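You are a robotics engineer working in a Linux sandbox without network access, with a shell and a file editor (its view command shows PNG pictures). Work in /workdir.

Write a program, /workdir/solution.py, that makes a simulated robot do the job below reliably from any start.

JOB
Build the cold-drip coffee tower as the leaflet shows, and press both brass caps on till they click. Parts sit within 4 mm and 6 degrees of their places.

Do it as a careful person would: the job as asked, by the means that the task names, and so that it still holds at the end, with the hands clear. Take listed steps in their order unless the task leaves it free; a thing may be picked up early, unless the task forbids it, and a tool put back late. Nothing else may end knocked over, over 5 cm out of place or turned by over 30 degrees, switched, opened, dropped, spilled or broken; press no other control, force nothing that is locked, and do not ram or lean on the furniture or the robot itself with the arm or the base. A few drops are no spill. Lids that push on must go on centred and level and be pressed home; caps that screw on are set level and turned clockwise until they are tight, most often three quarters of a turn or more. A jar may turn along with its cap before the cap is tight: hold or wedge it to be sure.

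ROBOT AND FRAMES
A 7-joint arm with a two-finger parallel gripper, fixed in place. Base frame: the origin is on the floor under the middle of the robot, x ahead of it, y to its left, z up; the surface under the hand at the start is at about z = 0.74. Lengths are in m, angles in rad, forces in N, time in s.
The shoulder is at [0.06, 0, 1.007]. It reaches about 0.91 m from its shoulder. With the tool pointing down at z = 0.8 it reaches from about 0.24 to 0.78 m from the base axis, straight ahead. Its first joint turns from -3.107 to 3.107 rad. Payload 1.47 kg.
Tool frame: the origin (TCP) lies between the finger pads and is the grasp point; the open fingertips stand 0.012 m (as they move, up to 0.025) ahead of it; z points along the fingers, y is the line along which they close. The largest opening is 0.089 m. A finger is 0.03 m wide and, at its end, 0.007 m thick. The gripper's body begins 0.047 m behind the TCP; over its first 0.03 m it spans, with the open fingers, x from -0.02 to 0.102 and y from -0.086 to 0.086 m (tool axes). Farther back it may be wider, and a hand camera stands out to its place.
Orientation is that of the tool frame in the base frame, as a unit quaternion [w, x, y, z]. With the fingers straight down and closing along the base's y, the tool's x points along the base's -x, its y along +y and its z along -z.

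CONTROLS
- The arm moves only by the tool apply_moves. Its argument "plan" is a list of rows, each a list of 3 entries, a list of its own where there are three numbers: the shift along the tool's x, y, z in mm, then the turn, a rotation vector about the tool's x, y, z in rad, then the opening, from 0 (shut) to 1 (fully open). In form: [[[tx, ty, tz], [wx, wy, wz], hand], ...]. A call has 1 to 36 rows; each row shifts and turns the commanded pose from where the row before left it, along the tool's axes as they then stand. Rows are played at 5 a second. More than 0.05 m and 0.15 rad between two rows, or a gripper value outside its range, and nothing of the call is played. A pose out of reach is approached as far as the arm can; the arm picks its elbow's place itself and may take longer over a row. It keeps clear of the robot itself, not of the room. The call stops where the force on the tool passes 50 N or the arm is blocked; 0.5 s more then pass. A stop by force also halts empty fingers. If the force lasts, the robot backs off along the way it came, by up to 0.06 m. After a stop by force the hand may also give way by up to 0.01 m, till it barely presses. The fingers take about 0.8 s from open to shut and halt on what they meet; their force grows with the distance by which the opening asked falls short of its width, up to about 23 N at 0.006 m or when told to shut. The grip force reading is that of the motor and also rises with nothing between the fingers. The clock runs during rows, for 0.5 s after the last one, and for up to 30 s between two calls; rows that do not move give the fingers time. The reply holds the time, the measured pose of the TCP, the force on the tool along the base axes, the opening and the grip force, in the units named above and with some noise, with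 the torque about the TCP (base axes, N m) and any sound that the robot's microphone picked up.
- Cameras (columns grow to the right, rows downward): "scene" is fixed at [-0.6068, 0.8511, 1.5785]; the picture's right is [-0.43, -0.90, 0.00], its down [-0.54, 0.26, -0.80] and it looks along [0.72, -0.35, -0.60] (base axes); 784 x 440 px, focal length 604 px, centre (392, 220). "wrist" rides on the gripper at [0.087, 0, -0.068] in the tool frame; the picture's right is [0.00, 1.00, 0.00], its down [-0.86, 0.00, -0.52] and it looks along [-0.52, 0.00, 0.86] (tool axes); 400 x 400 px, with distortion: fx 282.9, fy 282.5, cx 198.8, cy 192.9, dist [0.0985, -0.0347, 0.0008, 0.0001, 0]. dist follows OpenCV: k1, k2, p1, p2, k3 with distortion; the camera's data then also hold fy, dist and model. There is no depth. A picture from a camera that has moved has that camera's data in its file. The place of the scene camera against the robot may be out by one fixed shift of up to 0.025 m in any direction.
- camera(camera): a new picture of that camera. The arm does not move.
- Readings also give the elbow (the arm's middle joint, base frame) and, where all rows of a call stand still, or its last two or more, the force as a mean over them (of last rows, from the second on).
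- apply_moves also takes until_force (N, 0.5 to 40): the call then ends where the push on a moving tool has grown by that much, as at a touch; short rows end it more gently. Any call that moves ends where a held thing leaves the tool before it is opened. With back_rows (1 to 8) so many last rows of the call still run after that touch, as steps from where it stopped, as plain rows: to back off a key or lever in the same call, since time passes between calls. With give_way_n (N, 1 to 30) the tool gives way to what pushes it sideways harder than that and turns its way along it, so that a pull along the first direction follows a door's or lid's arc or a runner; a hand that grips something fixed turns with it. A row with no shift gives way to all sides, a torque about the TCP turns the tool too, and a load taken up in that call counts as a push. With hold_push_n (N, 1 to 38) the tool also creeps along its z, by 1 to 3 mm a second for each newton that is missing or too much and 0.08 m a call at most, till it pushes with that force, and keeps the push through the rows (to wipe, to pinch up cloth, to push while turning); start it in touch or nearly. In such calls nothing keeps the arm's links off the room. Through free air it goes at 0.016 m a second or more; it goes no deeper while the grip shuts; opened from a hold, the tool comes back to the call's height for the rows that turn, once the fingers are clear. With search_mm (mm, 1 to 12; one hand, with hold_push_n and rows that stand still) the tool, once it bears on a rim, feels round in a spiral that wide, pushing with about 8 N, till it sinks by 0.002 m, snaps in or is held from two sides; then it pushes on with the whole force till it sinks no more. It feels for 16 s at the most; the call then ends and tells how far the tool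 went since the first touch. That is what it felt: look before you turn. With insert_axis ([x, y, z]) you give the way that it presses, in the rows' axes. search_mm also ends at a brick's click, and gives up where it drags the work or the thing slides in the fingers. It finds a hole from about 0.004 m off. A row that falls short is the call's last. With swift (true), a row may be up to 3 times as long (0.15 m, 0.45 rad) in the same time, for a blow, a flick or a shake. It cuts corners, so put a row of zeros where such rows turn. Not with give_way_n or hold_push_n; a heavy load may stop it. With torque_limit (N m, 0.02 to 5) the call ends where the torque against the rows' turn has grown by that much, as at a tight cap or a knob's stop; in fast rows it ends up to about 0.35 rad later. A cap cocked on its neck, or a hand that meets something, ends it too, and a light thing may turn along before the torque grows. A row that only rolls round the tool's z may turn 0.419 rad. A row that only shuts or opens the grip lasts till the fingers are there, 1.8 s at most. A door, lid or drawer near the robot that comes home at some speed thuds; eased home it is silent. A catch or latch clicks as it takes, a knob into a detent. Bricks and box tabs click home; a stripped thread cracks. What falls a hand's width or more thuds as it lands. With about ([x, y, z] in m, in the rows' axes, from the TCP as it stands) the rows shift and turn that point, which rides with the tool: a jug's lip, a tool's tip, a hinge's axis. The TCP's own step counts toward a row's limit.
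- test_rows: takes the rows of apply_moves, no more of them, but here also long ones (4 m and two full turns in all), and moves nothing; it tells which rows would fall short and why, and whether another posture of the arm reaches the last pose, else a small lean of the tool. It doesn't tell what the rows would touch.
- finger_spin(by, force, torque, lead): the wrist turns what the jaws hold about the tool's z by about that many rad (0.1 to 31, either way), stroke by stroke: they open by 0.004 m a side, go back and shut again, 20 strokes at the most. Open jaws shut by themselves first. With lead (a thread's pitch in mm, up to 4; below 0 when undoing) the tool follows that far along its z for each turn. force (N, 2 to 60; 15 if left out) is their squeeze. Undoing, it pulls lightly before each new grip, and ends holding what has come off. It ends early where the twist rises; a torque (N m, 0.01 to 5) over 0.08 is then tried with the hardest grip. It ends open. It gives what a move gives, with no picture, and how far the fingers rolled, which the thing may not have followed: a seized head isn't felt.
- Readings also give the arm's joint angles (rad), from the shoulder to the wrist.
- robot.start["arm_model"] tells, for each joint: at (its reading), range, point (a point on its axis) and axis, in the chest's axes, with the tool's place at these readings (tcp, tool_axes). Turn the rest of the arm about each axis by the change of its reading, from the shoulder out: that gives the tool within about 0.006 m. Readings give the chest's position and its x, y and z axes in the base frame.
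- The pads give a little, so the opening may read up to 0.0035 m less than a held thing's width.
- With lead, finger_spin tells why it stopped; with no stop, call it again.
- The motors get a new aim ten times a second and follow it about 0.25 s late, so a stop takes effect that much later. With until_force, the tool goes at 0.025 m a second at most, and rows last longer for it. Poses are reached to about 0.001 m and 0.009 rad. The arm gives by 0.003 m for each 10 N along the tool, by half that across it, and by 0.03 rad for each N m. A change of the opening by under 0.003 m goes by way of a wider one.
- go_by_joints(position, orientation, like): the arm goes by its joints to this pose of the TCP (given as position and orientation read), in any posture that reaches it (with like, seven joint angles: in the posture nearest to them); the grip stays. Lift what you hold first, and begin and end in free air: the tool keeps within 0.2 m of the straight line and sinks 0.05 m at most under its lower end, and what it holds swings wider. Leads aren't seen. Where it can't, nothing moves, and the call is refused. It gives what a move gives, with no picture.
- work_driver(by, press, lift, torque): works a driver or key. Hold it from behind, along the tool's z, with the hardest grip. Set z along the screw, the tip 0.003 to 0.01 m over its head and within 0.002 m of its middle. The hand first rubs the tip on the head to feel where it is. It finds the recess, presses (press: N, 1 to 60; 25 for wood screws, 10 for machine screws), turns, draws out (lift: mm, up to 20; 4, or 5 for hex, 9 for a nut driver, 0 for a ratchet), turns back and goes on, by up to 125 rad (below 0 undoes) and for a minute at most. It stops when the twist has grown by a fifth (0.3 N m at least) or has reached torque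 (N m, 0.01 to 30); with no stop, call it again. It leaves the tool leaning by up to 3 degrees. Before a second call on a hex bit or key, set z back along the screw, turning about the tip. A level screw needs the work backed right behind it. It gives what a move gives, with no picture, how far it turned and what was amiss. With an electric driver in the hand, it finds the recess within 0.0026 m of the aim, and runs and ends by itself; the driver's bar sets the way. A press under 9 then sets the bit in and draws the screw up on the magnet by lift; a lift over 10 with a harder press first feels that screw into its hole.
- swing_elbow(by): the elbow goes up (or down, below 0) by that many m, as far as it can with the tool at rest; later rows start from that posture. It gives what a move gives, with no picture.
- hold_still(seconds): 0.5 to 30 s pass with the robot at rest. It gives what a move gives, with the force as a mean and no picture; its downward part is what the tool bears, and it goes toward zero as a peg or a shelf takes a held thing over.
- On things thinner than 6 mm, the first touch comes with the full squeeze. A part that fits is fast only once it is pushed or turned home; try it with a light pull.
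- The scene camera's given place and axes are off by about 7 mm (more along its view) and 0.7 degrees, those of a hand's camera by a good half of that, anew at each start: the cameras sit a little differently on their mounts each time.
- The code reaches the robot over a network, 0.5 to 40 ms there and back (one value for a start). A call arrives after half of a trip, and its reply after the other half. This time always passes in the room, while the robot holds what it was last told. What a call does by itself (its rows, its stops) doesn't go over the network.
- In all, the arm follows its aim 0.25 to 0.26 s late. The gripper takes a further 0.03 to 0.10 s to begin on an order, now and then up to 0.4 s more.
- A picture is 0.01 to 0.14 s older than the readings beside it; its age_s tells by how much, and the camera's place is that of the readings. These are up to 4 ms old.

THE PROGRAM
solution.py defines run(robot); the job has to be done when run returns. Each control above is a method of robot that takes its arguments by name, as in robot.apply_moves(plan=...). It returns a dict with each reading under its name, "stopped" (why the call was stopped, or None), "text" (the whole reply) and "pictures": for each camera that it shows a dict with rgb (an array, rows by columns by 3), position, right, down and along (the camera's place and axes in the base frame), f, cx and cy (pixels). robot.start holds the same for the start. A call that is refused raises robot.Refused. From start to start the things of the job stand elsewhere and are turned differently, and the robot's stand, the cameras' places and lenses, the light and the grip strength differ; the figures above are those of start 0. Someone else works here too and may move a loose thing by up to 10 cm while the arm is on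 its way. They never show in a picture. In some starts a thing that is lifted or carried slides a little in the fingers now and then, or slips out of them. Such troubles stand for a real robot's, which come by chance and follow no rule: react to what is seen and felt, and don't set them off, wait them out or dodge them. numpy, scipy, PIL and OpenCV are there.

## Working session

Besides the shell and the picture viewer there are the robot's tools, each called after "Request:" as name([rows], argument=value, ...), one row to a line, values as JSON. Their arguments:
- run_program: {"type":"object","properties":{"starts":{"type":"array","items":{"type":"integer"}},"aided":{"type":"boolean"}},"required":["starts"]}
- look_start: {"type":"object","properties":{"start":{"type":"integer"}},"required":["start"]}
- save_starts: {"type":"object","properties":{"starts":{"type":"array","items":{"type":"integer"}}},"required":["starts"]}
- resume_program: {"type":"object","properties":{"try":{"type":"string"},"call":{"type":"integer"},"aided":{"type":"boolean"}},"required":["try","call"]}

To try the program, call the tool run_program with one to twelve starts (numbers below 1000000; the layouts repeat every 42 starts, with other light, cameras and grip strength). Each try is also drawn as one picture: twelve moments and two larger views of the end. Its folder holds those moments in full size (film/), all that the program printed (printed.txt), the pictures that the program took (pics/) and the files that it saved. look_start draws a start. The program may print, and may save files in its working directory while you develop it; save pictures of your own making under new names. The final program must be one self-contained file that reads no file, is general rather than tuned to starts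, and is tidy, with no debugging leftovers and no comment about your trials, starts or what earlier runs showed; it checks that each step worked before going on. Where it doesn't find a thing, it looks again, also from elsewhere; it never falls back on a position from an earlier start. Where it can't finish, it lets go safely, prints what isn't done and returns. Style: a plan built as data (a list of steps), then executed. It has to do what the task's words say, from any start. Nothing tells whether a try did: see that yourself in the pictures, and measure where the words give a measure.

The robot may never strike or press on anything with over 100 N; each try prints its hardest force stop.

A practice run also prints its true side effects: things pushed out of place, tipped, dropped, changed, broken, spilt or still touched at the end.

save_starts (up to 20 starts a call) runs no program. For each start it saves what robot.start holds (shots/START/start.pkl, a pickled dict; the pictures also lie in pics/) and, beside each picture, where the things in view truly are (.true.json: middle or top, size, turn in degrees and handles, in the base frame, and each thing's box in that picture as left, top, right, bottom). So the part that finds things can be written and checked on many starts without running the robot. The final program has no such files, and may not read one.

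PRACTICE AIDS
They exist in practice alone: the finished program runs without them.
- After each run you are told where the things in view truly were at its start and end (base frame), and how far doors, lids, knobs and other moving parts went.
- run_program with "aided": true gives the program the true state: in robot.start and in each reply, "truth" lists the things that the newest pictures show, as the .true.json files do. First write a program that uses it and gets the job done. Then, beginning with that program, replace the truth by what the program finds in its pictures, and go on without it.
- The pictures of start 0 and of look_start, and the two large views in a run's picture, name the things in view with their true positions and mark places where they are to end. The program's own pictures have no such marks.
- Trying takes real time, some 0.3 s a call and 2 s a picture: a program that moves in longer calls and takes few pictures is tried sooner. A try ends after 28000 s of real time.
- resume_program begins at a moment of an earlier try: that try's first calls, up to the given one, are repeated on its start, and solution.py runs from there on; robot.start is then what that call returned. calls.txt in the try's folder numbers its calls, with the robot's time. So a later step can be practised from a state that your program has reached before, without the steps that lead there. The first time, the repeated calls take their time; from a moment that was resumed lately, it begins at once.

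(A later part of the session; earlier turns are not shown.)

View /workdir/v/a.png

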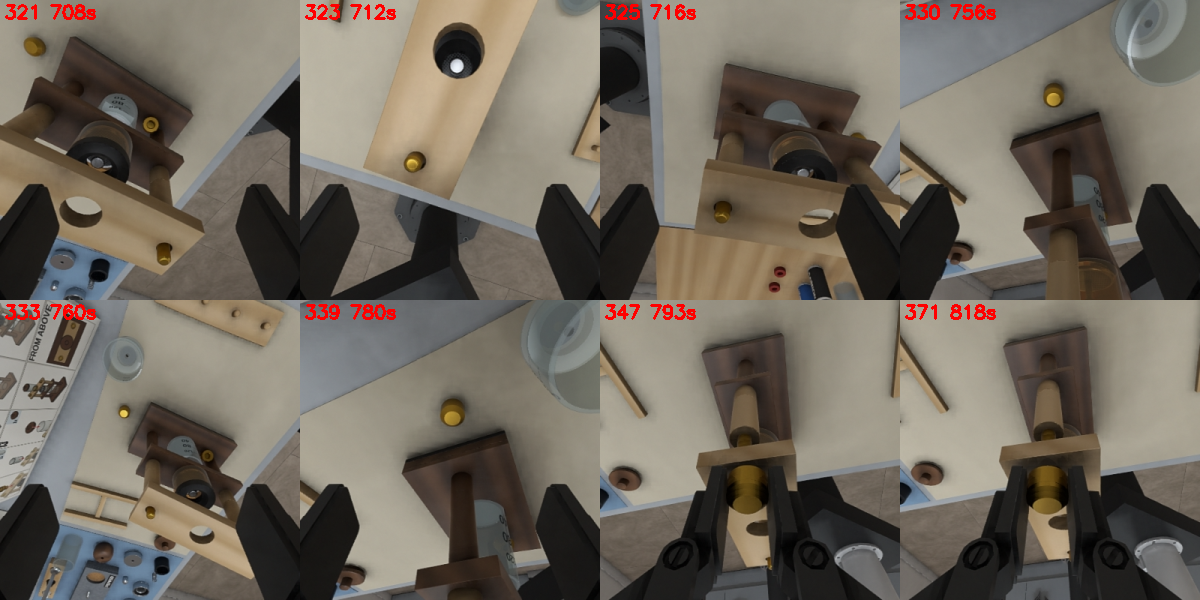

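```bash
cd /workdir && cp final_v031.py solution.py && wc -l src/*.py && cat src/c_room.py
```

```text
  367 src/a_data.py
  485 src/b_vision.py
  301 src/c_room.py
   87 src/d_arm.py
  266 src/e_bench.py
  479 src/f_build.py
 1985 total
# ---------------------------------------------------------------- room to move

SHOULDER = np.array([0.06, 0.0, 1.007])
UPPER_ARM, FOREARM, WRIST_OFFSET, WRIST_BULGE, HAND = 0.298, 0.351, 0.076, 0.05, 0.247
FINGER = ((0, 7), (10, 8.5), (20, 10), (35, 16), (46, 24), (54, 30), (61, 36), (75, 42))  # mm from the tip, thickness
PALM = ((0, -50, -82, 35), (0, 0, -82, 35), (0, 50, -82, 35), (0, 0, -130, 48), (0, 0, -185, 48),
        (0, 0, -245, 55), (93, 0, -78, 32), (60, 0, -120, 30))  # balls: x, y, z, radius in mm
PAD = 11  # mm from the fingertips to where the pads hold best


def bearing(point):
    return np.arctan2(point[1] - SHOULDER[1], point[0] - SHOULDER[0])


def hand(yaw, lean=0.0):
    """The tool's axes: fingers down, the camera's side toward yaw, the fingers leant that way."""
    return turn(z=yaw) @ turn(y=-lean) @ DOWN


def tipping(axis):
    """The rotation vector that takes the vertical to this axis."""
    return unit(np.cross(UP, axis + [1e-9, 0, 0])) * np.arccos(np.clip(axis[2], -1, 1))


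def to_polar(tool):
    """Bearing, radius, height, yaw and two tilts of the tool, as seen from the shoulder."""
    heading = bearing(tool.p)
    axes = turn(z=-heading) @ tool.R @ DOWN
    tilt = tipping(axes[:, 2])
    yaw = Pose(tool.p, turn(*-tilt) @ axes).yaw
    return np.array([heading, length(tool.p[:2] - SHOULDER[:2]), tool.p[2], yaw, tilt[0], tilt[1]])


def from_polar(polar):
    heading, radius, height, yaw, *tilt = polar
    place = np.r_[SHOULDER[:2], 0] + turn(z=heading) @ [radius, 0, height]
    return Pose(place, turn(z=heading) @ turn(*tilt) @ hand(yaw))


def wrist_of(tool):
    axis = tool.R[:, 2]
    inward = SHOULDER - tool.p
    return tool.p - HAND * axis + WRIST_OFFSET * unit(inward - (inward @ axis) * axis)


def spare_reach(tool):
    """How far the arm is from being stretched out or folded up."""
    span = length(wrist_of(tool) - SHOULDER)
    return min(UPPER_ARM + FOREARM - span, span - 0.17)


def strain(tool, lift):
    """How awkward the arm's posture is from this pose up to lift above it."""
    spare = min(spare_reach(tool), spare_reach(tool.raised(lift)))
    if spare < 0.004:
        return np.inf
    yaw, aside, inward = to_polar(tool)[3:]
    tilt = np.hypot(aside, inward + 0.2)
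    if abs(yaw) > 2.6 or tilt > 1.5 or inward < -0.8:
        return np.inf
    return 3 * max(0, 1 - spare / 0.025) ** 2 + 0.1 * yaw ** 2 + 0.5 * tilt + 3 * max(0, tilt - 0.8) ** 2


def drawn_in(polar):
    """The same pose, nearer to the shoulder if it is too far."""
    polar = polar.copy()
    while polar[1] > 0.45 and spare_reach(from_polar(polar)) < 0.004:
        polar[1] -= 0.004
    return polar


def arm_points(tool):
    """Points along the forearm, with the elbow up, and along the bulge to the right of its wrist end."""
    wrist = wrist_of(tool)
    span, way = length(wrist - SHOULDER), unit(wrist - SHOULDER)
    along = (UPPER_ARM ** 2 - FOREARM ** 2 + span ** 2) / (2 * span)
    elbow = SHOULDER + along * way + np.sqrt(max(UPPER_ARM ** 2 - along ** 2, 0)) * unit(UP - way[2] * way)
    forearm = np.linspace(wrist, elbow, 7)
    return np.vstack([forearm, forearm[:3] + WRIST_BULGE * unit(np.cross(wrist - tool.p, tool.R[:, 2]))])


def hand_balls(opening):
    """The hand as rows of x, y, z, radius and the clearance that it should have."""
    tip = tip_depth(opening) / MM
    fingers = [(x, side * (opening / MM / 2 + out), tip - back, 0, 4 + back / 8)
               for side in (-1, 1) for x in np.linspace(-15, 15, 5) for back, out in ((0, 0), *FINGER)]
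    return np.array(fingers + [(*ball, 22) for ball in PALM]) * MM


def is_near(tool, other):
    return length(tool.p - other.p) < 0.012 and abs(tool.R[:, 1] @ other.R[:, 1]) > 0.9


def beyond(*gaps):
    """The signed distance from a solid, given those from its faces."""
    gaps = np.stack(gaps, -1)
    return length(np.maximum(gaps, 0)) + np.minimum(gaps.max(-1), 0)


def distance_to(thing, points, skirt=1000):
    """From points to a thing; under an upright one, skirt mm count as taken too."""
    x, y, z = np.moveaxis(thing.pose.inward(points) / MM, -1, 0)
    if thing.name == "leaflet":
        return MM * beyond(np.abs(x) - 210, z * np.cos(LEAFLET_SLOPE) - y * np.sin(LEAFLET_SLOPE) - 4, z - 266)
    shape, under = thing.shape, -z - skirt * thing.is_upright
    gaps = [beyond(np.abs(x) - dx, np.abs(y - at) - dy, z - high, under) for at, dx, dy, high in shape.boxes]
    for at, radius, low, high in shape.drums:
        out = np.hypot(x - at, y)
        wall = np.maximum(out - radius, shape.bore - out) if 0 < shape.bore < radius else out - radius
        gaps.append(beyond(wall, z - high, under + low))
    return MM * np.min(gaps, 0)


class Room:
    """The space that the things leave for the arm."""

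    def __init__(self, things, snags=()):
        self.things, self.snags = things, snags
        kit = [thing.middle for thing in things if thing.name != "leaflet"] + [SHOULDER]
        self.border = ConvexHull(np.vstack([point + circle(0.07, 0, 8) for point in kit])[:, :2]).equations

    def leeway(self, tools, opening, load=(), margin=0.0):
        """For each tool pose the least clearance, as a share of the one wished for; load is held points."""
        balls = np.vstack([hand_balls(opening), *([*point, 0, 0.005] for point in load)])
        centres = np.array([np.vstack([tool.outward(balls[:, :3]), arm_points(tool)]) for tool in tools])
        radii, wishes = np.vstack([balls[:, 3:], np.tile([0.05, 0.03], (centres.shape[1] - len(balls), 1))]).T
        gaps = np.min([distance_to(thing, centres) for thing in self.things], 0)
        gaps = np.minimum(gaps, centres[..., 2] - TABLE + 2 * MM * (radii == 0))
        return np.minimum(((gaps - radii) / (wishes + margin)).min(1), 1)

    def trespass(self, tool):
        """How far the camera or the wrist goes low outside the kit, where strange things may stand."""
        points = tool.outward(np.array(PALM[3:-1])[:, :3] * MM)
        out = (points[:, :2] @ self.border[:, :2].T + self.border[:, 2]).max(1)
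        return max(0.0, np.minimum(out + 0.03, TABLE + 0.2 - points[:, 2]).max())

    def costs(self, tools, opening, lift):
        """How awkward each tool pose is to come down to from lift above it; infinite where it can't be done."""
        costs = np.array([strain(tool, lift) + 3 * sum(is_near(tool, snag) for snag in self.snags) for tool in tools])
        reached = np.flatnonzero(np.isfinite(costs))
        if len(reached):
            leeway = self.leeway([tools[i] for i in reached], opening)
            trespass = np.array([self.trespass(tools[i]) for i in reached])
            costs[reached] += np.where(leeway > 0.2, 10 * (1 - leeway) ** 2 + 30 * trespass, np.inf)
        return costs

    def route(self, start, goal, opening, load=(), sag=0.0):
        """Tool poses up from start, over everything and down to goal, both polar; the load may slide down by sag."""
        def leeway(*corners):
            tools = [from_polar(corners[0]), *sweep(corners[0], corners[-1], 4)]
            return self.leeway(tools, opening, [*load, *(point + UP * sag for point in load)], 0.015).min()

        near = length(from_polar(start).p[:2] - from_polar(goal).p[:2]) < 0.03 and abs(start[3] - goal[3]) < 0.4
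        wishes = leeway(start), min(leeway(start), leeway(goal)) if near else 1, leeway(goal)
        hang = max([0.025, *(point[2] for point in load)])
        lowest = max(min(start[2], goal[2]), 0 if near else TABLE + 0.095 + hang)
        options = []
        for height in np.arange(min(lowest, 1.25), 1.26, 0.025):
            up, over = (drawn_in(np.r_[end[:2], max(end[2], height), end[3:]]) for end in (start, goal))
            legs = (start, up), (up, over), (over, goal)
            options.append((max(wish - leeway(*leg) for leg, wish in zip(legs, wishes)), height, legs))
            if options[-1][0] < 0.1:
                break
        lack, _, legs = min(options)
        if lack > 0.6:
            raise Trouble("there is no free way for the arm")
        return [tool for leg in legs for tools in [sweep(*leg)] for tool in tools + tools[-1:]]


def sweep(start, goal, per_row=1):
    """Tool poses from one polar pose to another, as far apart as the rows of a call may be."""
    change = goal - start
    shift = length(change[:3] * [max(start[1], goal[1]), 1, 1])
    twist = abs(change[0] + change[3]) + length(change[4:]) + abs(change[0]) * max(length(start[4:]), length(goal[4:]))
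    count = per_row * int(np.ceil(max(shift / 0.04, twist / 0.13)))
    return [from_polar(start + change * (i + 1) / count) for i in range(count)]


class Grip(NamedTuple):
    cost: float
    tool: Pose    # in the part's frame
    width: float  # of the part between the pads
    play: float   # between each pad and the part as the fingers come down

    @property
    def opening(self):
        return self.width + 2 * self.play


def grips_at(cost, axes, offset, height, width):
    """A roomy and a tight grip with the pads at this offset and height in the part's frame, in mm."""
    place = np.array([offset, 0, height]) * MM - axes[:, 2] * (tip_depth(width * MM) - PAD * MM)
    return [Grip(cost + risk, Pose(place, axes), width * MM, play * MM) for play, risk in ((6, 0), (3, 1))]


@cache
def grips(shape):
    """Ways to hold an upright part, the surest first."""
    hold, options = shape.hold, []
    for lean in np.linspace(-0.6, 0.6, 17 if shape.is_round else 13):
        cost = 2 * abs(lean) + 6 * lean ** 2
        if shape.is_round:
            lowest = hold.floor + PAD * np.cos(lean) + 15 * abs(np.sin(lean))
            for offset in (0, -9, 9):
                options += grips_at(cost + abs(offset) / 3, hand(0, lean), offset,
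                                    max(hold.tip + PAD / np.cos(lean), lowest), hold.width)
            continue
        rolls = 0, -0.08, 0.08, -0.14, 0.14, -0.21, 0.21, -0.28, 0.28
        offsets = 0, -18, 18, -36, 36, -52, 52, -67, 67
        for roll, offset, bite in itertools.product(rolls, offsets, (10, 6.5, 3.5)):
            height = hold.top - bite - hold.width / 2 * abs(np.tan(roll)) + PAD * np.cos(lean)
            options += grips_at(cost + 18 * abs(roll) + (offset / 35) ** 2 + (10 - bite) ** 2 / 25,
                                turn(x=roll) @ hand(0, lean), offset - PAD * np.sin(lean), height, hold.width)
    return sorted(options, key=COST)


@cache
def cross_grips(shape):
    """Ways to hold a toppled round part: across its widest drum, from any side."""
    _, radius, low, high = shape.drums[0]
    options = []
    leans, rolls = np.radians(np.arange(-180, 180, 6)), np.radians(np.arange(-30, 31, 10))
    for lean, roll, along, shallow in itertools.product(leans, rolls, (0, -0.27, 0.27, 0.42), (0, 6)):
        sunk = PAD * abs(np.sin(lean)) + 15 * abs(np.cos(lean))  # how far the fingers reach past the axis
        offset = -np.sign(lean) * min(shallow + max(0, sunk + 2 - radius), sunk - 4)
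        cost, height = 4 * along ** 2 + 4 * abs(roll) + shallow / 6, low + (0.5 + along) * (high - low)
        options += [grip._replace(tool=Pose(np.zeros(3), turn(z=roll)) @ grip.tool)
                    for grip in grips_at(cost, hand(0, lean), offset, height, 2 * radius)]
    return sorted((grip for grip in options if grip.tool.inward(shape.hull)[:, 2].min() > -0.036), key=COST)


def lean_of(tool):
    return np.arctan2(tool.R[2, 0], -tool.R[2, 2])


def stance(shape, grip, tilt):
    """The tool's pose over a spot for setting a part down at a tilt; the part may tip the last bit by itself."""
    swing = -np.copysign(tilt, lean_of(grip.tool))
    if shape.is_round:
        foot = length(shape.hull[shape.hull[:, 2] == 0]).max()
        tips_back = 0.8 if shape.is_flat else 0.4 * np.arctan(2 * foot / shape.height)
        give = (0.05 if shape.is_flat else 0.3) if tilt else tips_back
        lean = lean_of(grip.tool) + swing
        swing += np.clip(np.clip(lean, -0.4, 0.6) - lean, -give, give)
    part = Pose(np.zeros(3), turn(*swing * grip.tool.R[:, 1]))
    tool = part @ grip.tool
    fingers = tool.outward(hand_balls(grip.opening)[:, :3])
    lowest = min(part.outward(shape.hull)[:, 2].min(), fingers[:, 2].min() - 2 * MM)
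    return tool.shifted(-np.r_[part.outward(UP * shape.height / 2)[:2], lowest])


def likenesses(shape, pose):
    """The poses in which a part looks the same; for a round one on its side, those whose y is level."""
    axis = pose.R[:, 2]
    on_side = shape.is_round and abs(axis[2]) < UPRIGHT
    axes = turn(z=np.arctan2(axis[1], axis[0])) @ turn(y=pose.tilt) if on_side else pose.R
    return [Pose(pose.p, axes @ spin) for spin in spins(np.pi / 18 if shape.is_round and not on_side else np.pi)]


def headroom(shape):
    """How far above its grip the hand is clear of a part and sees it."""
    return max(0.055, shape.height - shape.hold.tip * MM + 0.02)


def best_tool(room, shape, pose, in_part, opening, lift):
    """The cost and the tool's pose for holding a part at this pose, given the tool's pose in the part's frame."""
    tools = [like @ in_part for like in likenesses(shape, pose)]
    costs = room.costs(tools, opening, lift)
    return costs.min(), tools[costs.argmin()]


def seating_tool(room, step, seat, grip):
    return best_tool(room, SHAPES[step.part], seat, grip.tool, grip.width + 2 * MM, (step.travel + 20) * MM)


class Take(NamedTuple):
    """A way to pick a part up."""
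    cost: float
    part: Thing = None
    grip: Grip = None
    tool: Pose = None


def take_with(room, part, grip):
    cost, tool = best_tool(room, part.shape, part.pose, grip.tool, grip.opening, headroom(part.shape))
    return Take(cost + grip.cost, part, grip, tool)


def best_take(room, part, step=None, seat=None):
    """The best way to take an upright part; given a step and its seat, one with which it can be seated too."""
    best = Take(np.inf)
    for grip in grips(part.shape) if part.is_upright else ():
        if grip.cost >= best.cost:
            break
        take = take_with(room, part, grip)
        if step and take.cost < best.cost:
            take = take._replace(cost=take.cost + seating_tool(room, step, seat, grip)[0])
        best = min(best, take, key=COST)
    return best
```

```bash
cd /workdir && cat src/a_data.py && cat dev/t4.py dev/t3.py && cat dev/verify.py && ls; ls runs 2>/dev/null | tail -30
```

```text
"""Builds the cold-drip coffee tower in the order of its leaflet.

Things are found by fitting their outlines to the wrist camera's pictures; the
same fit calibrates that camera. Each part is looked at before it is gripped,
in the hand before it is seated, and on the tower after it is let go.
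"""
import copy
import itertools
from collections import Counter
from dataclasses import dataclass, replace
from functools import cache, cached_property, partial
from operator import attrgetter, itemgetter
from typing import NamedTuple

import cv2
import numpy as np
from scipy.spatial import ConvexHull
from scipy.spatial.transform import Rotation

MM = 0.001
UP = np.array([0.0, 0.0, 1.0])
DOWN = np.diag([1.0, -1.0, -1.0])
TABLE = 0.7414
PIN = 66 * MM
UPRIGHT = 0.88  # cosine of the largest tilt at which a part still counts as upright
COST, SCORE = itemgetter(0), attrgetter("score")


# ---------------------------------------------------------------- the plan

class Step(NamedTuple):
    action: str    # "fit" a loose part, or "press" a fitted one home
    part: str
    side: int      # 0 on the tower's axis, -1 or 1 on one of its two pins
    on: str        # the part that centres it
    height: float  # of the part's foot over the base's foot, mm
    travel: float  # from the first possible touch down to the seat, mm


PLAN = [
    Step("fit", "beaker", 0, "base", 18, 6),
    Step("fit", "dark post", 1, "base", 24, 22),
    Step("fit", "dark post", -1, "base", 24, 22),
    Step("fit", "dark shelf", 0, "dark post", 112, 32),
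    Step("fit", "grounds cup", 0, "dark shelf", 106, 18),
    Step("fit", "mesh filter", 0, "grounds cup", 129, 31),
    Step("fit", "drip ring", 0, "grounds cup", 154, 6),
    Step("fit", "pale post", 1, "dark post", 124, 20),
    Step("fit", "pale post", -1, "dark post", 124, 20),
    Step("fit", "pale shelf", 0, "pale post", 204, 22),
    Step("fit", "brass cap", 1, "pale post", 216, 10),
    Step("press", "brass cap", 1, "pale post", 216, 10),
    Step("fit", "brass cap", -1, "pale post", 216, 10),
    Step("press", "brass cap", -1, "pale post", 216, 10),
    Step("fit", "dripper", 0, "pale shelf", 196, 20),
    Step("fit", "water flask", 0, "dripper", 220, 12),
    Step("fit", "flask lid", 0, "water flask", 288, 6),
]


class Trouble(Exception):
    """Something did not work; the message says what."""


# ---------------------------------------------------------------- geometry

def turn(x=0.0, y=0.0, z=0.0):
    """The rotation matrix of a rotation vector."""
    return cv2.Rodrigues(np.array([x, y, z], float))[0]


def rotvec(matrix):
    return Rotation.from_matrix(matrix).as_rotvec()


def wrap(angle):
    return (angle + np.pi) % (2 * np.pi) - np.pi


def length(vectors):
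    return np.sqrt(np.einsum("...i,...i", vectors, vectors))


def unit(vectors):
    return vectors / (length(vectors)[..., None] + 1e-12)


def circle(radius, height, count):
    angles = np.arange(count) * 2 * np.pi / count
    return np.c_[radius * np.cos(angles), radius * np.sin(angles), np.full(count, height)]


def disc(centre, radius, step):
    """A level grid of points around centre."""
    ticks = np.arange(-round(radius / step), round(radius / step) + 1) * step
    x, y = np.meshgrid(ticks, ticks)
    inside = np.hypot(x, y) <= radius + step / 2
    return centre + np.c_[x[inside], y[inside], np.zeros(inside.sum())]


class Pose(NamedTuple):
    p: np.ndarray
    R: np.ndarray

    def __matmul__(self, other):
        return Pose(self.p + self.R @ other.p, self.R @ other.R)

    def inverse(self):
        return Pose(-self.p @ self.R, self.R.T)

    def outward(self, points):
        return np.asarray(points) @ self.R.T + self.p

    def inward(self, points):
        return (points - self.p) @ self.R

    def shifted(self, by):
        return Pose(self.p + by, self.R)

    def raised(self, by):
        return self.shifted(UP * by)

    @property
    def yaw(self):
        return np.arctan2(self.R[1, 0], self.R[0, 0])

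    @property
    def tilt(self):
        return np.arccos(np.clip(self.R[2, 2], -1, 1))


# ---------------------------------------------------------------- the kit

class Hold(NamedTuple):
    """Where the pads go on an upright part, in mm."""
    width: float
    tip: float    # height of the fingertips
    floor: float  # no corner of a finger may go lower
    top: float    # where the gripped face ends

    @property
    def slide(self):
        """How far the part can slide down before it leaves the pads, in m."""
        return (self.top - self.tip + 3) * MM


class Swatch(NamedTuple):
    """A circle around a part's axis, in mm, that shows one of its colours."""
    radius: float
    height: float
    tint: tuple         # against the mat's: log red/green, blue/green, green
    matt: bool = False  # as bright from every side


@dataclass(eq=False)
class Shape:
    """A thing's form in mm, with the origin under the middle of its foot."""
    drums: tuple = ()   # upright cylinders: x, radius, low, high
    rims: tuple = ()    # round edges that show: x, radius, height
    boxes: tuple = ()   # y, half length, half width, height
    lines: tuple = ()   # other straight edges that show: start, end
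    bore: float = 0     # inner radius of a see-through vessel
    socket: float = 0   # radius of the hole in its underside
    rest: float = 0     # how high over the table it is kept
    count: int = 1
    hold: Hold = None
    swatches: tuple = ()
    spacing: float = 2.5  # of the outline's points along the rims

    @property
    def is_round(self):
        return not self.boxes and not self.lines

    @property
    def is_flat(self):
        return self.height < 1.4 * self.radius

    @cached_property
    def height(self):
        return MM * max([drum[3] for drum in self.drums] + [box[3] for box in self.boxes] + [0])

    @cached_property
    def radius(self):
        return MM * max([drum[1] for drum in self.drums] + [box[2] for box in self.boxes] + [0])

    @cached_property
    def outline(self):
        """Rows of point, tangent and bulge; a drum's side lies by its bulge off the axis."""
        rows = []

        def add_line(start, end, bulge=0.0, gap=2.5):
            start, span = np.array(start, float), np.subtract(end, start)
            count = max(1, int(length(span) / gap))
            rows.extend([*(start + span * (i + 0.5) / count) * MM, *unit(span), bulge * MM] for i in range(count))

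        for x, radius, height in self.rims:
            for point in circle(radius, height, int(6.25 * max(8, radius) / self.spacing)):
                rows.append([*(point + [x, 0, 0]) * MM, -point[1] / radius, point[0] / radius, 0, 0])
        for (x, radius, low, high), side in itertools.product(self.drums, (-1, 1)):
            if high - low > 8:
                add_line([x, 0, low + 2], [x, 0, high - 2], side * radius)
        for y, dx, dy, height in self.boxes:
            corners = [[a * dx, y + b * dy, height] for a, b in ((1, 1), (-1, 1), (-1, -1), (1, -1))]
            for i in range(4):
                add_line(corners[i - 1], corners[i])
        for start, end in self.lines:
            add_line(start, end, gap=12)
        return np.array(rows)

    @cached_property
    def hull(self):
        """Points all over its outside."""
        points = [circle(radius, height, 12) + [x, 0, 0] for x, radius, low, high in self.drums
                  for height in np.linspace(low, high, 2 + int((high - low) / 40))]
        for y, dx, dy, height in self.boxes:
            points.append(list(itertools.product(np.linspace(-dx, dx, 11), (y - dy, y, y + dy), (0, height))))
        return np.vstack(points) * MM

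    @cached_property
    def toppled(self):
        """As it looks when it is not upright: its outside alone."""
        body = self.swatches[0]._replace(height=self.height / 2 / MM, matt=False)
        if not self.is_round:
            underside, holes = (*self.boxes[0][:3], 0.6), [(x, radius, 0) for x, radius, _ in self.rims]
            return replace(self, boxes=(*self.boxes, underside), rims=(*self.rims, *holes), swatches=(body,))
        rims = {height: (0, radius - 0.3, height) for _, radius, *ends in sorted(self.drums) for height in ends}
        socket = [(0, self.socket, 0)] if self.socket else []
        return replace(self, rims=(*rims.values(), *socket), bore=0, swatches=(body, *self.swatches[1:]),
                       spacing=min(4, self.height / 8 / MM))

    @cached_property
    def attitudes(self):
        """The ways in which a round part can lie: its tilt, and the height of its middle."""
        profile = np.array([(side * radius, height) for _, radius, *ends in self.drums
                            for height in ends for side in (-1, 1)]) * MM - [0, self.height / 2]
        hull = ConvexHull(profile)
        return sorted((np.arctan2(abs(out), -up), -offset)
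                      for (out, up, offset), face in zip(hull.equations, profile[hull.simplices])
                      if out > -1e-9 and np.clip(0, *np.sort(face @ [-up, out])) ** 2 < (0.1 * self.height) ** 2)

    def outline_from(self, eyes):
        """The rows of the outline that show from any of these places."""
        hidden = np.all([self.hides(self.outline[:, :3], eye) for eye in eyes], 0)
        return self.outline[~hidden | (self.outline[:, 6] != 0) | bool(self.bore)]

    def hides(self, points, eye):
        """Which points (in this shape's frame) lie behind it as seen from the eye."""
        start = points / MM
        ray = eye / MM - start
        ray[np.abs(ray) < 1e-9] = 1e-9
        skin = 0.3

        def slab(axis, low, high):
            ends = (np.array([[low + skin], [high - skin]]) - start[:, axis]) / ray[:, axis]
            return np.clip(np.sort(ends, axis=0), 0, 1)

        hidden = np.zeros(len(points), bool)
        for x, radius, low, high in self.drums:
            enter, leave = slab(2, low, high)
            off, way = start[:, :2] - [x, 0], ray[:, :2]
            nearest = np.clip(-(off * way).sum(1) / (way * way).sum(1), enter, leave)
            hidden |= (enter < leave) & (length(off + nearest[:, None] * way) < radius - skin)
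        for y, dx, dy, height in self.boxes:
            slabs = np.array([slab(0, -dx, dx), slab(1, y - dy, y + dy), slab(2, 0, height)])
            hidden |= slabs[:, 0].max(0) < slabs[:, 1].min(0)
        return hidden


def post_shape(radius, body, total, tint):
    return Shape(drums=((0, radius, 0, body), (0, 5, body, total)), socket=6,
                 rims=((0, 10.8, body), (0, radius, 0.6), (0, 3.3, total)), spacing=1.5,
                 rest=8, count=2, hold=Hold(22, body - 26, 0, body),
                 swatches=(Swatch(3, body - 25, tint, True), Swatch(2, total - 10, (0.17, -0.7, -0.3))))


def shelf_shape(hole, tint):
    return Shape(boxes=((0, 82, 28, 12),), rims=((0, hole, 12), (-66, 6, 12), (66, 6, 12)), rest=12,
                 hold=Hold(56, 2, 1.5, 12), swatches=(Swatch((hole + 28) / 2, 12, tint, True),))


LEAFLET_SLOPE = np.radians(60)


def leaflet_shape():
    def spot(x, y):
        return x, y * np.cos(LEAFLET_SLOPE), 4 + y * np.sin(LEAFLET_SLOPE)

    return Shape(lines=(*((spot(-200, y), spot(200, y)) for y in (0, 8, 94, 182, 270, 300)),
                        *((spot(x, 8), spot(x, 270)) for x in (-210, -201, -121, -40.5, 40.5, 121, 201, 210))))


SHAPES = {
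    "base": Shape(boxes=((0, 95, 55, 24),), drums=((-66, 5, 24, 46), (66, 5, 24, 46)),
                  rims=((0, 29.25, 24),)),
    "rack": Shape(boxes=((-45, 80, 5, 12), (45, 80, 5, 12), (0, 5, 40, 10))),
    "peg board": Shape(boxes=((0, 95, 24, 8),), drums=tuple((x, 4, 8, 22) for x in (-75, -25, 25, 75))),
    "leaflet": leaflet_shape(),
    "beaker": Shape(drums=((0, 28, 0, 78),), rims=((0, 28, 78), (0, 25.4, 78.3), (0, 26.2, 0)), bore=25.5,
                    hold=Hold(56, 54, 0, 78), swatches=(Swatch(12, 30, (-0.1, 0.12, -0.15)),)),
    "dark post": post_shape(10.8, 88, 120, tint=(0.2, -0.12, -1.0)),
    "pale post": post_shape(11, 80, 102, tint=(0.15, -0.19, -0.42)),
    "dark shelf": shelf_shape(21, tint=(0.18, -0.04, -0.6)),
    "pale shelf": shelf_shape(14, tint=(0.1, -0.15, 0.0)),
    "grounds cup": Shape(drums=((0, 28, 18, 54), (0, 20, 0, 18)), bore=25.5,
                         rims=((0, 28, 54), (0, 25.4, 54.2), (0, 25.2, 23.5), (0, 20, 18), (0, 3, 23)),
                         hold=Hold(56, 30, 21, 54), swatches=(Swatch(14, 28, (0.19, -0.27, -0.42)),)),
    "mesh filter": Shape(drums=((0, 23.4, 0, 2.6), (0, 3, 2.6, 19), (0, 6.5, 19, 30)),
                         rims=((0, 23.4, 3), (0, 6.4, 19)),
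                         hold=Hold(13, 19, 4, 29), swatches=(Swatch(16, 2, (-0.06, 0.14, -0.17)),)),
    "drip ring": Shape(drums=((0, 28, 6, 16), (0, 24, 0, 6)), socket=18,
                       rims=((0, 27.8, 16), (0, 18, 16.3), (0, 28, 6)),
                       hold=Hold(56, 7.5, 6.5, 16), swatches=(Swatch(23, 16, (-0.06, 0.14, -0.95)),)),
    "brass cap": Shape(drums=((0, 11, 0, 12.6), (0, 7, 12.6, 17)), rims=((0, 11, 0.4), (0, 11, 12.6), (0, 7, 17)),
                       socket=6, count=2,
                       hold=Hold(22, 3.5, 2.5, 12.6), swatches=(Swatch(5, 8, (0.19, -0.87, -0.25)),)),
    "dripper": Shape(drums=((0, 20.8, 20, 36), (0, 12.3, 0, 20)),
                     rims=((0, 20.7, 36), (0, 17.7, 36.2), (0, 20.8, 20)),
                     hold=Hold(41.5, 23, 22, 36), swatches=(Swatch(12, 28, (0.19, -0.9, -0.3)),)),
    "water flask": Shape(drums=((0, 29, 14, 74), (0, 16, 0, 14)), bore=26.5,
                         rims=((0, 29, 74), (0, 26.5, 74.2), (0, 26.3, 19.3), (0, 16, 14), (0, 3, 19)),
                         hold=Hold(58, 50, 15, 74), swatches=(Swatch(12, 35, (-0.09, 0.1, -0.15)),)),
    "flask lid": Shape(drums=((0, 29, 6, 12), (0, 9, 12, 28), (0, 25, 0, 6)),
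                       rims=((0, 29, 12.2), (0, 28.9, 6.6), (0, 9, 26.2), (0, 9, 13.4), (0, 7, 28)),
                       hold=Hold(18, 16, 15, 26), swatches=(Swatch(20, 12, (0.155, -0.01, -0.6)),)),
}
PARTS = [name for name, shape in SHAPES.items() if shape.hold]


@dataclass(eq=False)
class Thing:
    name: str
    pose: Pose
    score: float = 0.0

    @property
    def is_upright(self):
        return self.pose.R[2, 2] > UPRIGHT

    @property
    def shape(self):
        return SHAPES[self.name] if self.is_upright else SHAPES[self.name].toppled

    @property
    def middle(self):
        return self.pose.outward(UP * self.shape.height / 2)

    @property
    def upended(self):
        """The pose, end for end, that looks most like a round part's own."""
        _, _, low, high = self.shape.drums[0]
        stands = abs(self.pose.R[2, 2]) > UPRIGHT
        return self.pose @ Pose(UP * (self.shape.height if stands else (low + high) * MM), DOWN)

    @property
    def top(self):
        """The point of a part's outside that lies over its middle, or on a plate beside its hole."""
        tilt, shape, axes = self.pose.tilt, self.shape, self.pose.R
        if not shape.is_round:
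            beside = self.middle - np.copysign(0.03, axes[:, 0] @ self.middle) * axes[:, 0]
            return beside + UP / 2 / max(abs(axes[2, 2]) / shape.height, abs(axes[2, 1]) / (shape.hold.width * MM))
        return self.middle + UP / max(2 * abs(np.cos(tilt)) / shape.height, np.sin(tilt) / shape.radius)

    def outline_in(self, frame):
        pose, rows = frame.inverse() @ self.pose, self.shape.outline
        return np.c_[pose.outward(rows[:, :3]), rows[:, 3:6] @ pose.R.T, rows[:, 6]]


exec(open('/workdir/dev/ld.py').read())
S=load('030_start2030'); s=[s for s in S.values() if s['last']['time']<476][-1]; th=things_of(s)
tool=tool_of(s['last']); cap=min(th,key=lambda t:length(t.middle-tool.p)); tool=Pose(np.array([.4135,.5759,.7707]),tool.R)
load=tool.inward(cap.pose.outward(cap.shape.hull)); room=Room([t for t in th if t is not cap]); start=to_polar(tool.raised(.035))
lw=lambda p,r=room:r.leeway([from_polar(p)],.0217,load,.015)[0]
print('straight up',[(round(z,2),round(drawn_in(np.r_[start[:2],z,start[3:]])[1]-start[1],3).item(),round(lw(drawn_in(np.r_[start[:2],z,start[3:]])),2).item()) for z in np.arange(.806,1.16,.03).tolist()])
for z in (.806,.86,.9): print(z,[(t.name,round(v,2).item()) for t in room.things if (v:=lw(np.r_[start[:2],z,start[3:]],Room([t])))<1])
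exec(open('/workdir/dev/ld.py').read())
seen=set()
for d in sorted(glob.glob('/workdir/runs/*/shots.pkl'))[::-1]:
    r=d.split('/')[-2]; lay=int(r.split('start')[1])%42
    if lay in seen or r[:3] in('023','024') or lay%2!=int(sys.argv[1]): continue
    try: s=[s for s in load(r).values() if s['step']][0]; th=things_of(s)
    except Exception: continue
    if s['step'][1]!='beaker' or len(th)<17: continue
    seen.add(lay); b=Bench(th[0]); b.loose=[t for t in th if t.name in PARTS]; b.fixtures=[t for t in th[1:] if t.name not in PARTS]; out=[]
    if lay==2021%42: b.base.pose=Pose(np.array([.457,.476,TABLE]),turn(z=np.radians(-59)))
    for st in PLAN:
        if st.action!='fit': continue
        c=[]
        for WRIST_BULGE in (0,.05):
            c.append(min(best_take(b.room_at(st,p),p,st,b.drawn_place(st)).cost for p in b.loose if p.name==st.part))
        if abs(c[0]-c[1])>.15: out.append(f'{st.part} {c[0]:.1f}>{c[1]:.1f}')
    print(lay,*out,end='; ',flush=True)
import sys,glob,json,numpy as np,cv2
# verify.py RUN : for each start, wrist pictures over the tower's axis after the ring, after the dripper, and after the lid
rows=[]
for d in sorted(glob.glob(f'runs/{sys.argv[1]}_*')):
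    L=[]
    for f in sorted(glob.glob(d+'/pics/*_wrist.json')):
        j=json.load(open(f)); r,dn,al=(np.array(j[k]) for k in('right','down','along'))
        x=-.856*dn-.517*al; z=-.517*dn+.856*al
        L.append((f[:-4]+'png',np.array(j['position'])-.0866*x+.0682*z))
    axis=L[-1][1][:2]
    on=[(f,p) for f,p in L if np.hypot(*(p[:2]-axis))<.02]
    ring=[f for f,p in on if .94<p[2]<.985][-1]
    ims=[cv2.resize(cv2.imread(f),(200,200),interpolation=cv2.INTER_AREA) for f in(ring,on[-5][0],on[-1][0])]
    row=np.hstack(ims); cv2.putText(row,d[-4:],(4,18),0,.6,(0,0,255),2); rows.append(row)
if len(rows)%2: rows.append(rows[0]*0)
cv2.imwrite('v/a.png',np.vstack([np.hstack(rows[i:i+2]) for i in range(0,len(rows),2)]))
dev
ed.py
final_v025.py
final_v027.py
final_v029.py
final_v031.py
grid.py
inj.sh
mk.sh
mont.py
pics
res.sh
runs
short.sh
shots
show.py
solution.py
src
src_v015
src_v018
src_v019
src_v021
src_v025
src_v029
src_v031
start0
sumlog.sh
tri.py
v
027_start2018
027_start2019
027_start2020
027_start2021
028_start2021
029_start2021
029_start2022
029_start2023
029_start2024
029_start2025
029_start2026
029_start2027
029_start2028
029_start2029
029_start2030
029_start2031
030_start2030
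031_start2032
031_start2033
031_start2034
031_start2035
031_start2036
031_start2037
031_start2038
031_start2039
031_start2040
031_start2041
031_start2063
031_start2072
032_start2072
```

```bash
cd /workdir && sed -i "s|^    L=\[\]|    if d.endswith('031_start2072'): continue\n    L=[]|" dev/verify.py && python dev/verify.py 031 && cat dev/ld.py && cat dev/fk.py && sed -n 315,335p runs/031_start2072/calls.txt | cut -c1-400
```

```text
import sys,pickle,time,glob,json,os
exec(''.join(open(f).read() for f in sorted(glob.glob('/workdir/src/*.py'))))
np.set_printoptions(suppress=True,linewidth=200,precision=2)
NAME={'tower base':'base','coffee beaker':'beaker','brass dripper':'dripper'}
def tool_of(r):
    w,x,y,z=r['orientation']; return Pose(np.array(r['position']),Rotation.from_quat([x,y,z,w]).as_matrix())
def load(run): return {s['n']:s for s in pickle.load(open(glob.glob(f'/workdir/runs/{run}/shots.pkl')[-1],'rb'))}
def mount_of(s):
    m=Mount(); m.pose=Pose(*s['mount'][:2]); m.zoom=s['mount'][2]; return m
def view_of(s,m=None): return View(s['pictures']['wrist'],tool_of(s['last']),s['last']['opening'],m or mount_of(s))
def things_of(s): return [Thing(n,Pose(p,R)) for n,p,R,h in s['things']]
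def draw(s,things=None,scale=1,crop=None,m=None):
    v=view_of(s,m); im=cv2.resize(s['pictures']['wrist']['rgb'][...,::-1].copy(),None,fx=scale,fy=scale,interpolation=cv2.INTER_CUBIC)
    for t in things or []:
        e=match_edges(v,t,things,1.5)
        for p,g in zip(v.project(e.points),e.gaps): cv2.circle(im,tuple(((p+.5)*scale-.5).round().astype(int).tolist()),1 if scale>2 else 0,(0,255,0) if abs(g)<.8 else (0,0,255),-1)
    if crop is not None:
        c,h=crop; c=(v.project(c)*scale).astype(int); h=int(h*scale); im=np.pad(im,((h,h),(h,h),(0,0))); c=np.clip(c,0,int(400*scale)); im=im[c[1]:c[1]+2*h,c[0]:c[0]+2*h].copy()
    cv2.putText(im,str(s['n']),(3,13),0,.45,(0,0,255),1); return im
def sheet(ims,cols,out='/workdir/v/a.png'):
    ims=list(ims)
    while len(ims)%cols: ims.append(ims[0]*0)
    cv2.imwrite(out,np.vstack([np.hstack(ims[k:k+cols]) for k in range(0,len(ims),cols)]))
exec(open('/workdir/dev/ld.py').read())
st=pickle.load(open(sorted(glob.glob('/workdir/shots/*/start.pkl'))[0],'rb')); M=st['arm_model']
def fk(q):
    T=Pose(np.array([0,0,1.007]),np.eye(3)); out=[]
    for p,ax,at,a in zip(M['point'],M['axis'],M['at'],q):
        p,ax=np.array(p),np.array(ax); R=turn(*ax*(a-at)); out.append((T.outward(p),T.R@ax)); T=T@Pose(p-R@p,R)
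    return out,T.outward(M['tcp'])
if __name__=='__main__' and not sys.argv[1:]:
    J,t=fk([0.869, 1.216, 0.539, 0.817, -0.417, 1.021, -1.004])
    for p,a in J: print(p*1000,a)
    print(t*1000)
    tool=tool_of(dict(position=[0.378, 0.681, 0.7832],orientation=[-0.068, 0.437, 0.893, 0.088]))
    print(arm_points(tool)*1000)
    post=Thing('pale post',Pose(np.array([.423,.532,.865]),np.eye(3)))
    print(distance_to(post,arm_points(tool))*1000,[round(1000*float(distance_to(post,p))) for p,a in J])
    print(distance_to(post,tool.outward(np.array(PALM)[:,:3]*MM))*1000)
315 669.0 s camera
316 671.9 s apply_moves
317 671.9 s camera
318 675.3 s apply_moves
319 675.3 s camera
320 708.4 s apply_moves
321 708.4 s camera
322 712.2 s apply_moves
323 712.2 s camera
324 715.9 s apply_moves
325 715.9 s camera
326 752.5 s apply_moves
327 753.6 s hold_still
328 755.1 s apply_moves
329 756.0 s apply_moves
330 756.0 s camera
331 757.3 s apply_moves
332 759.7 s apply_moves
333 759.7 s camera
334 763.4 s apply_moves
335 763.4 s camera
```

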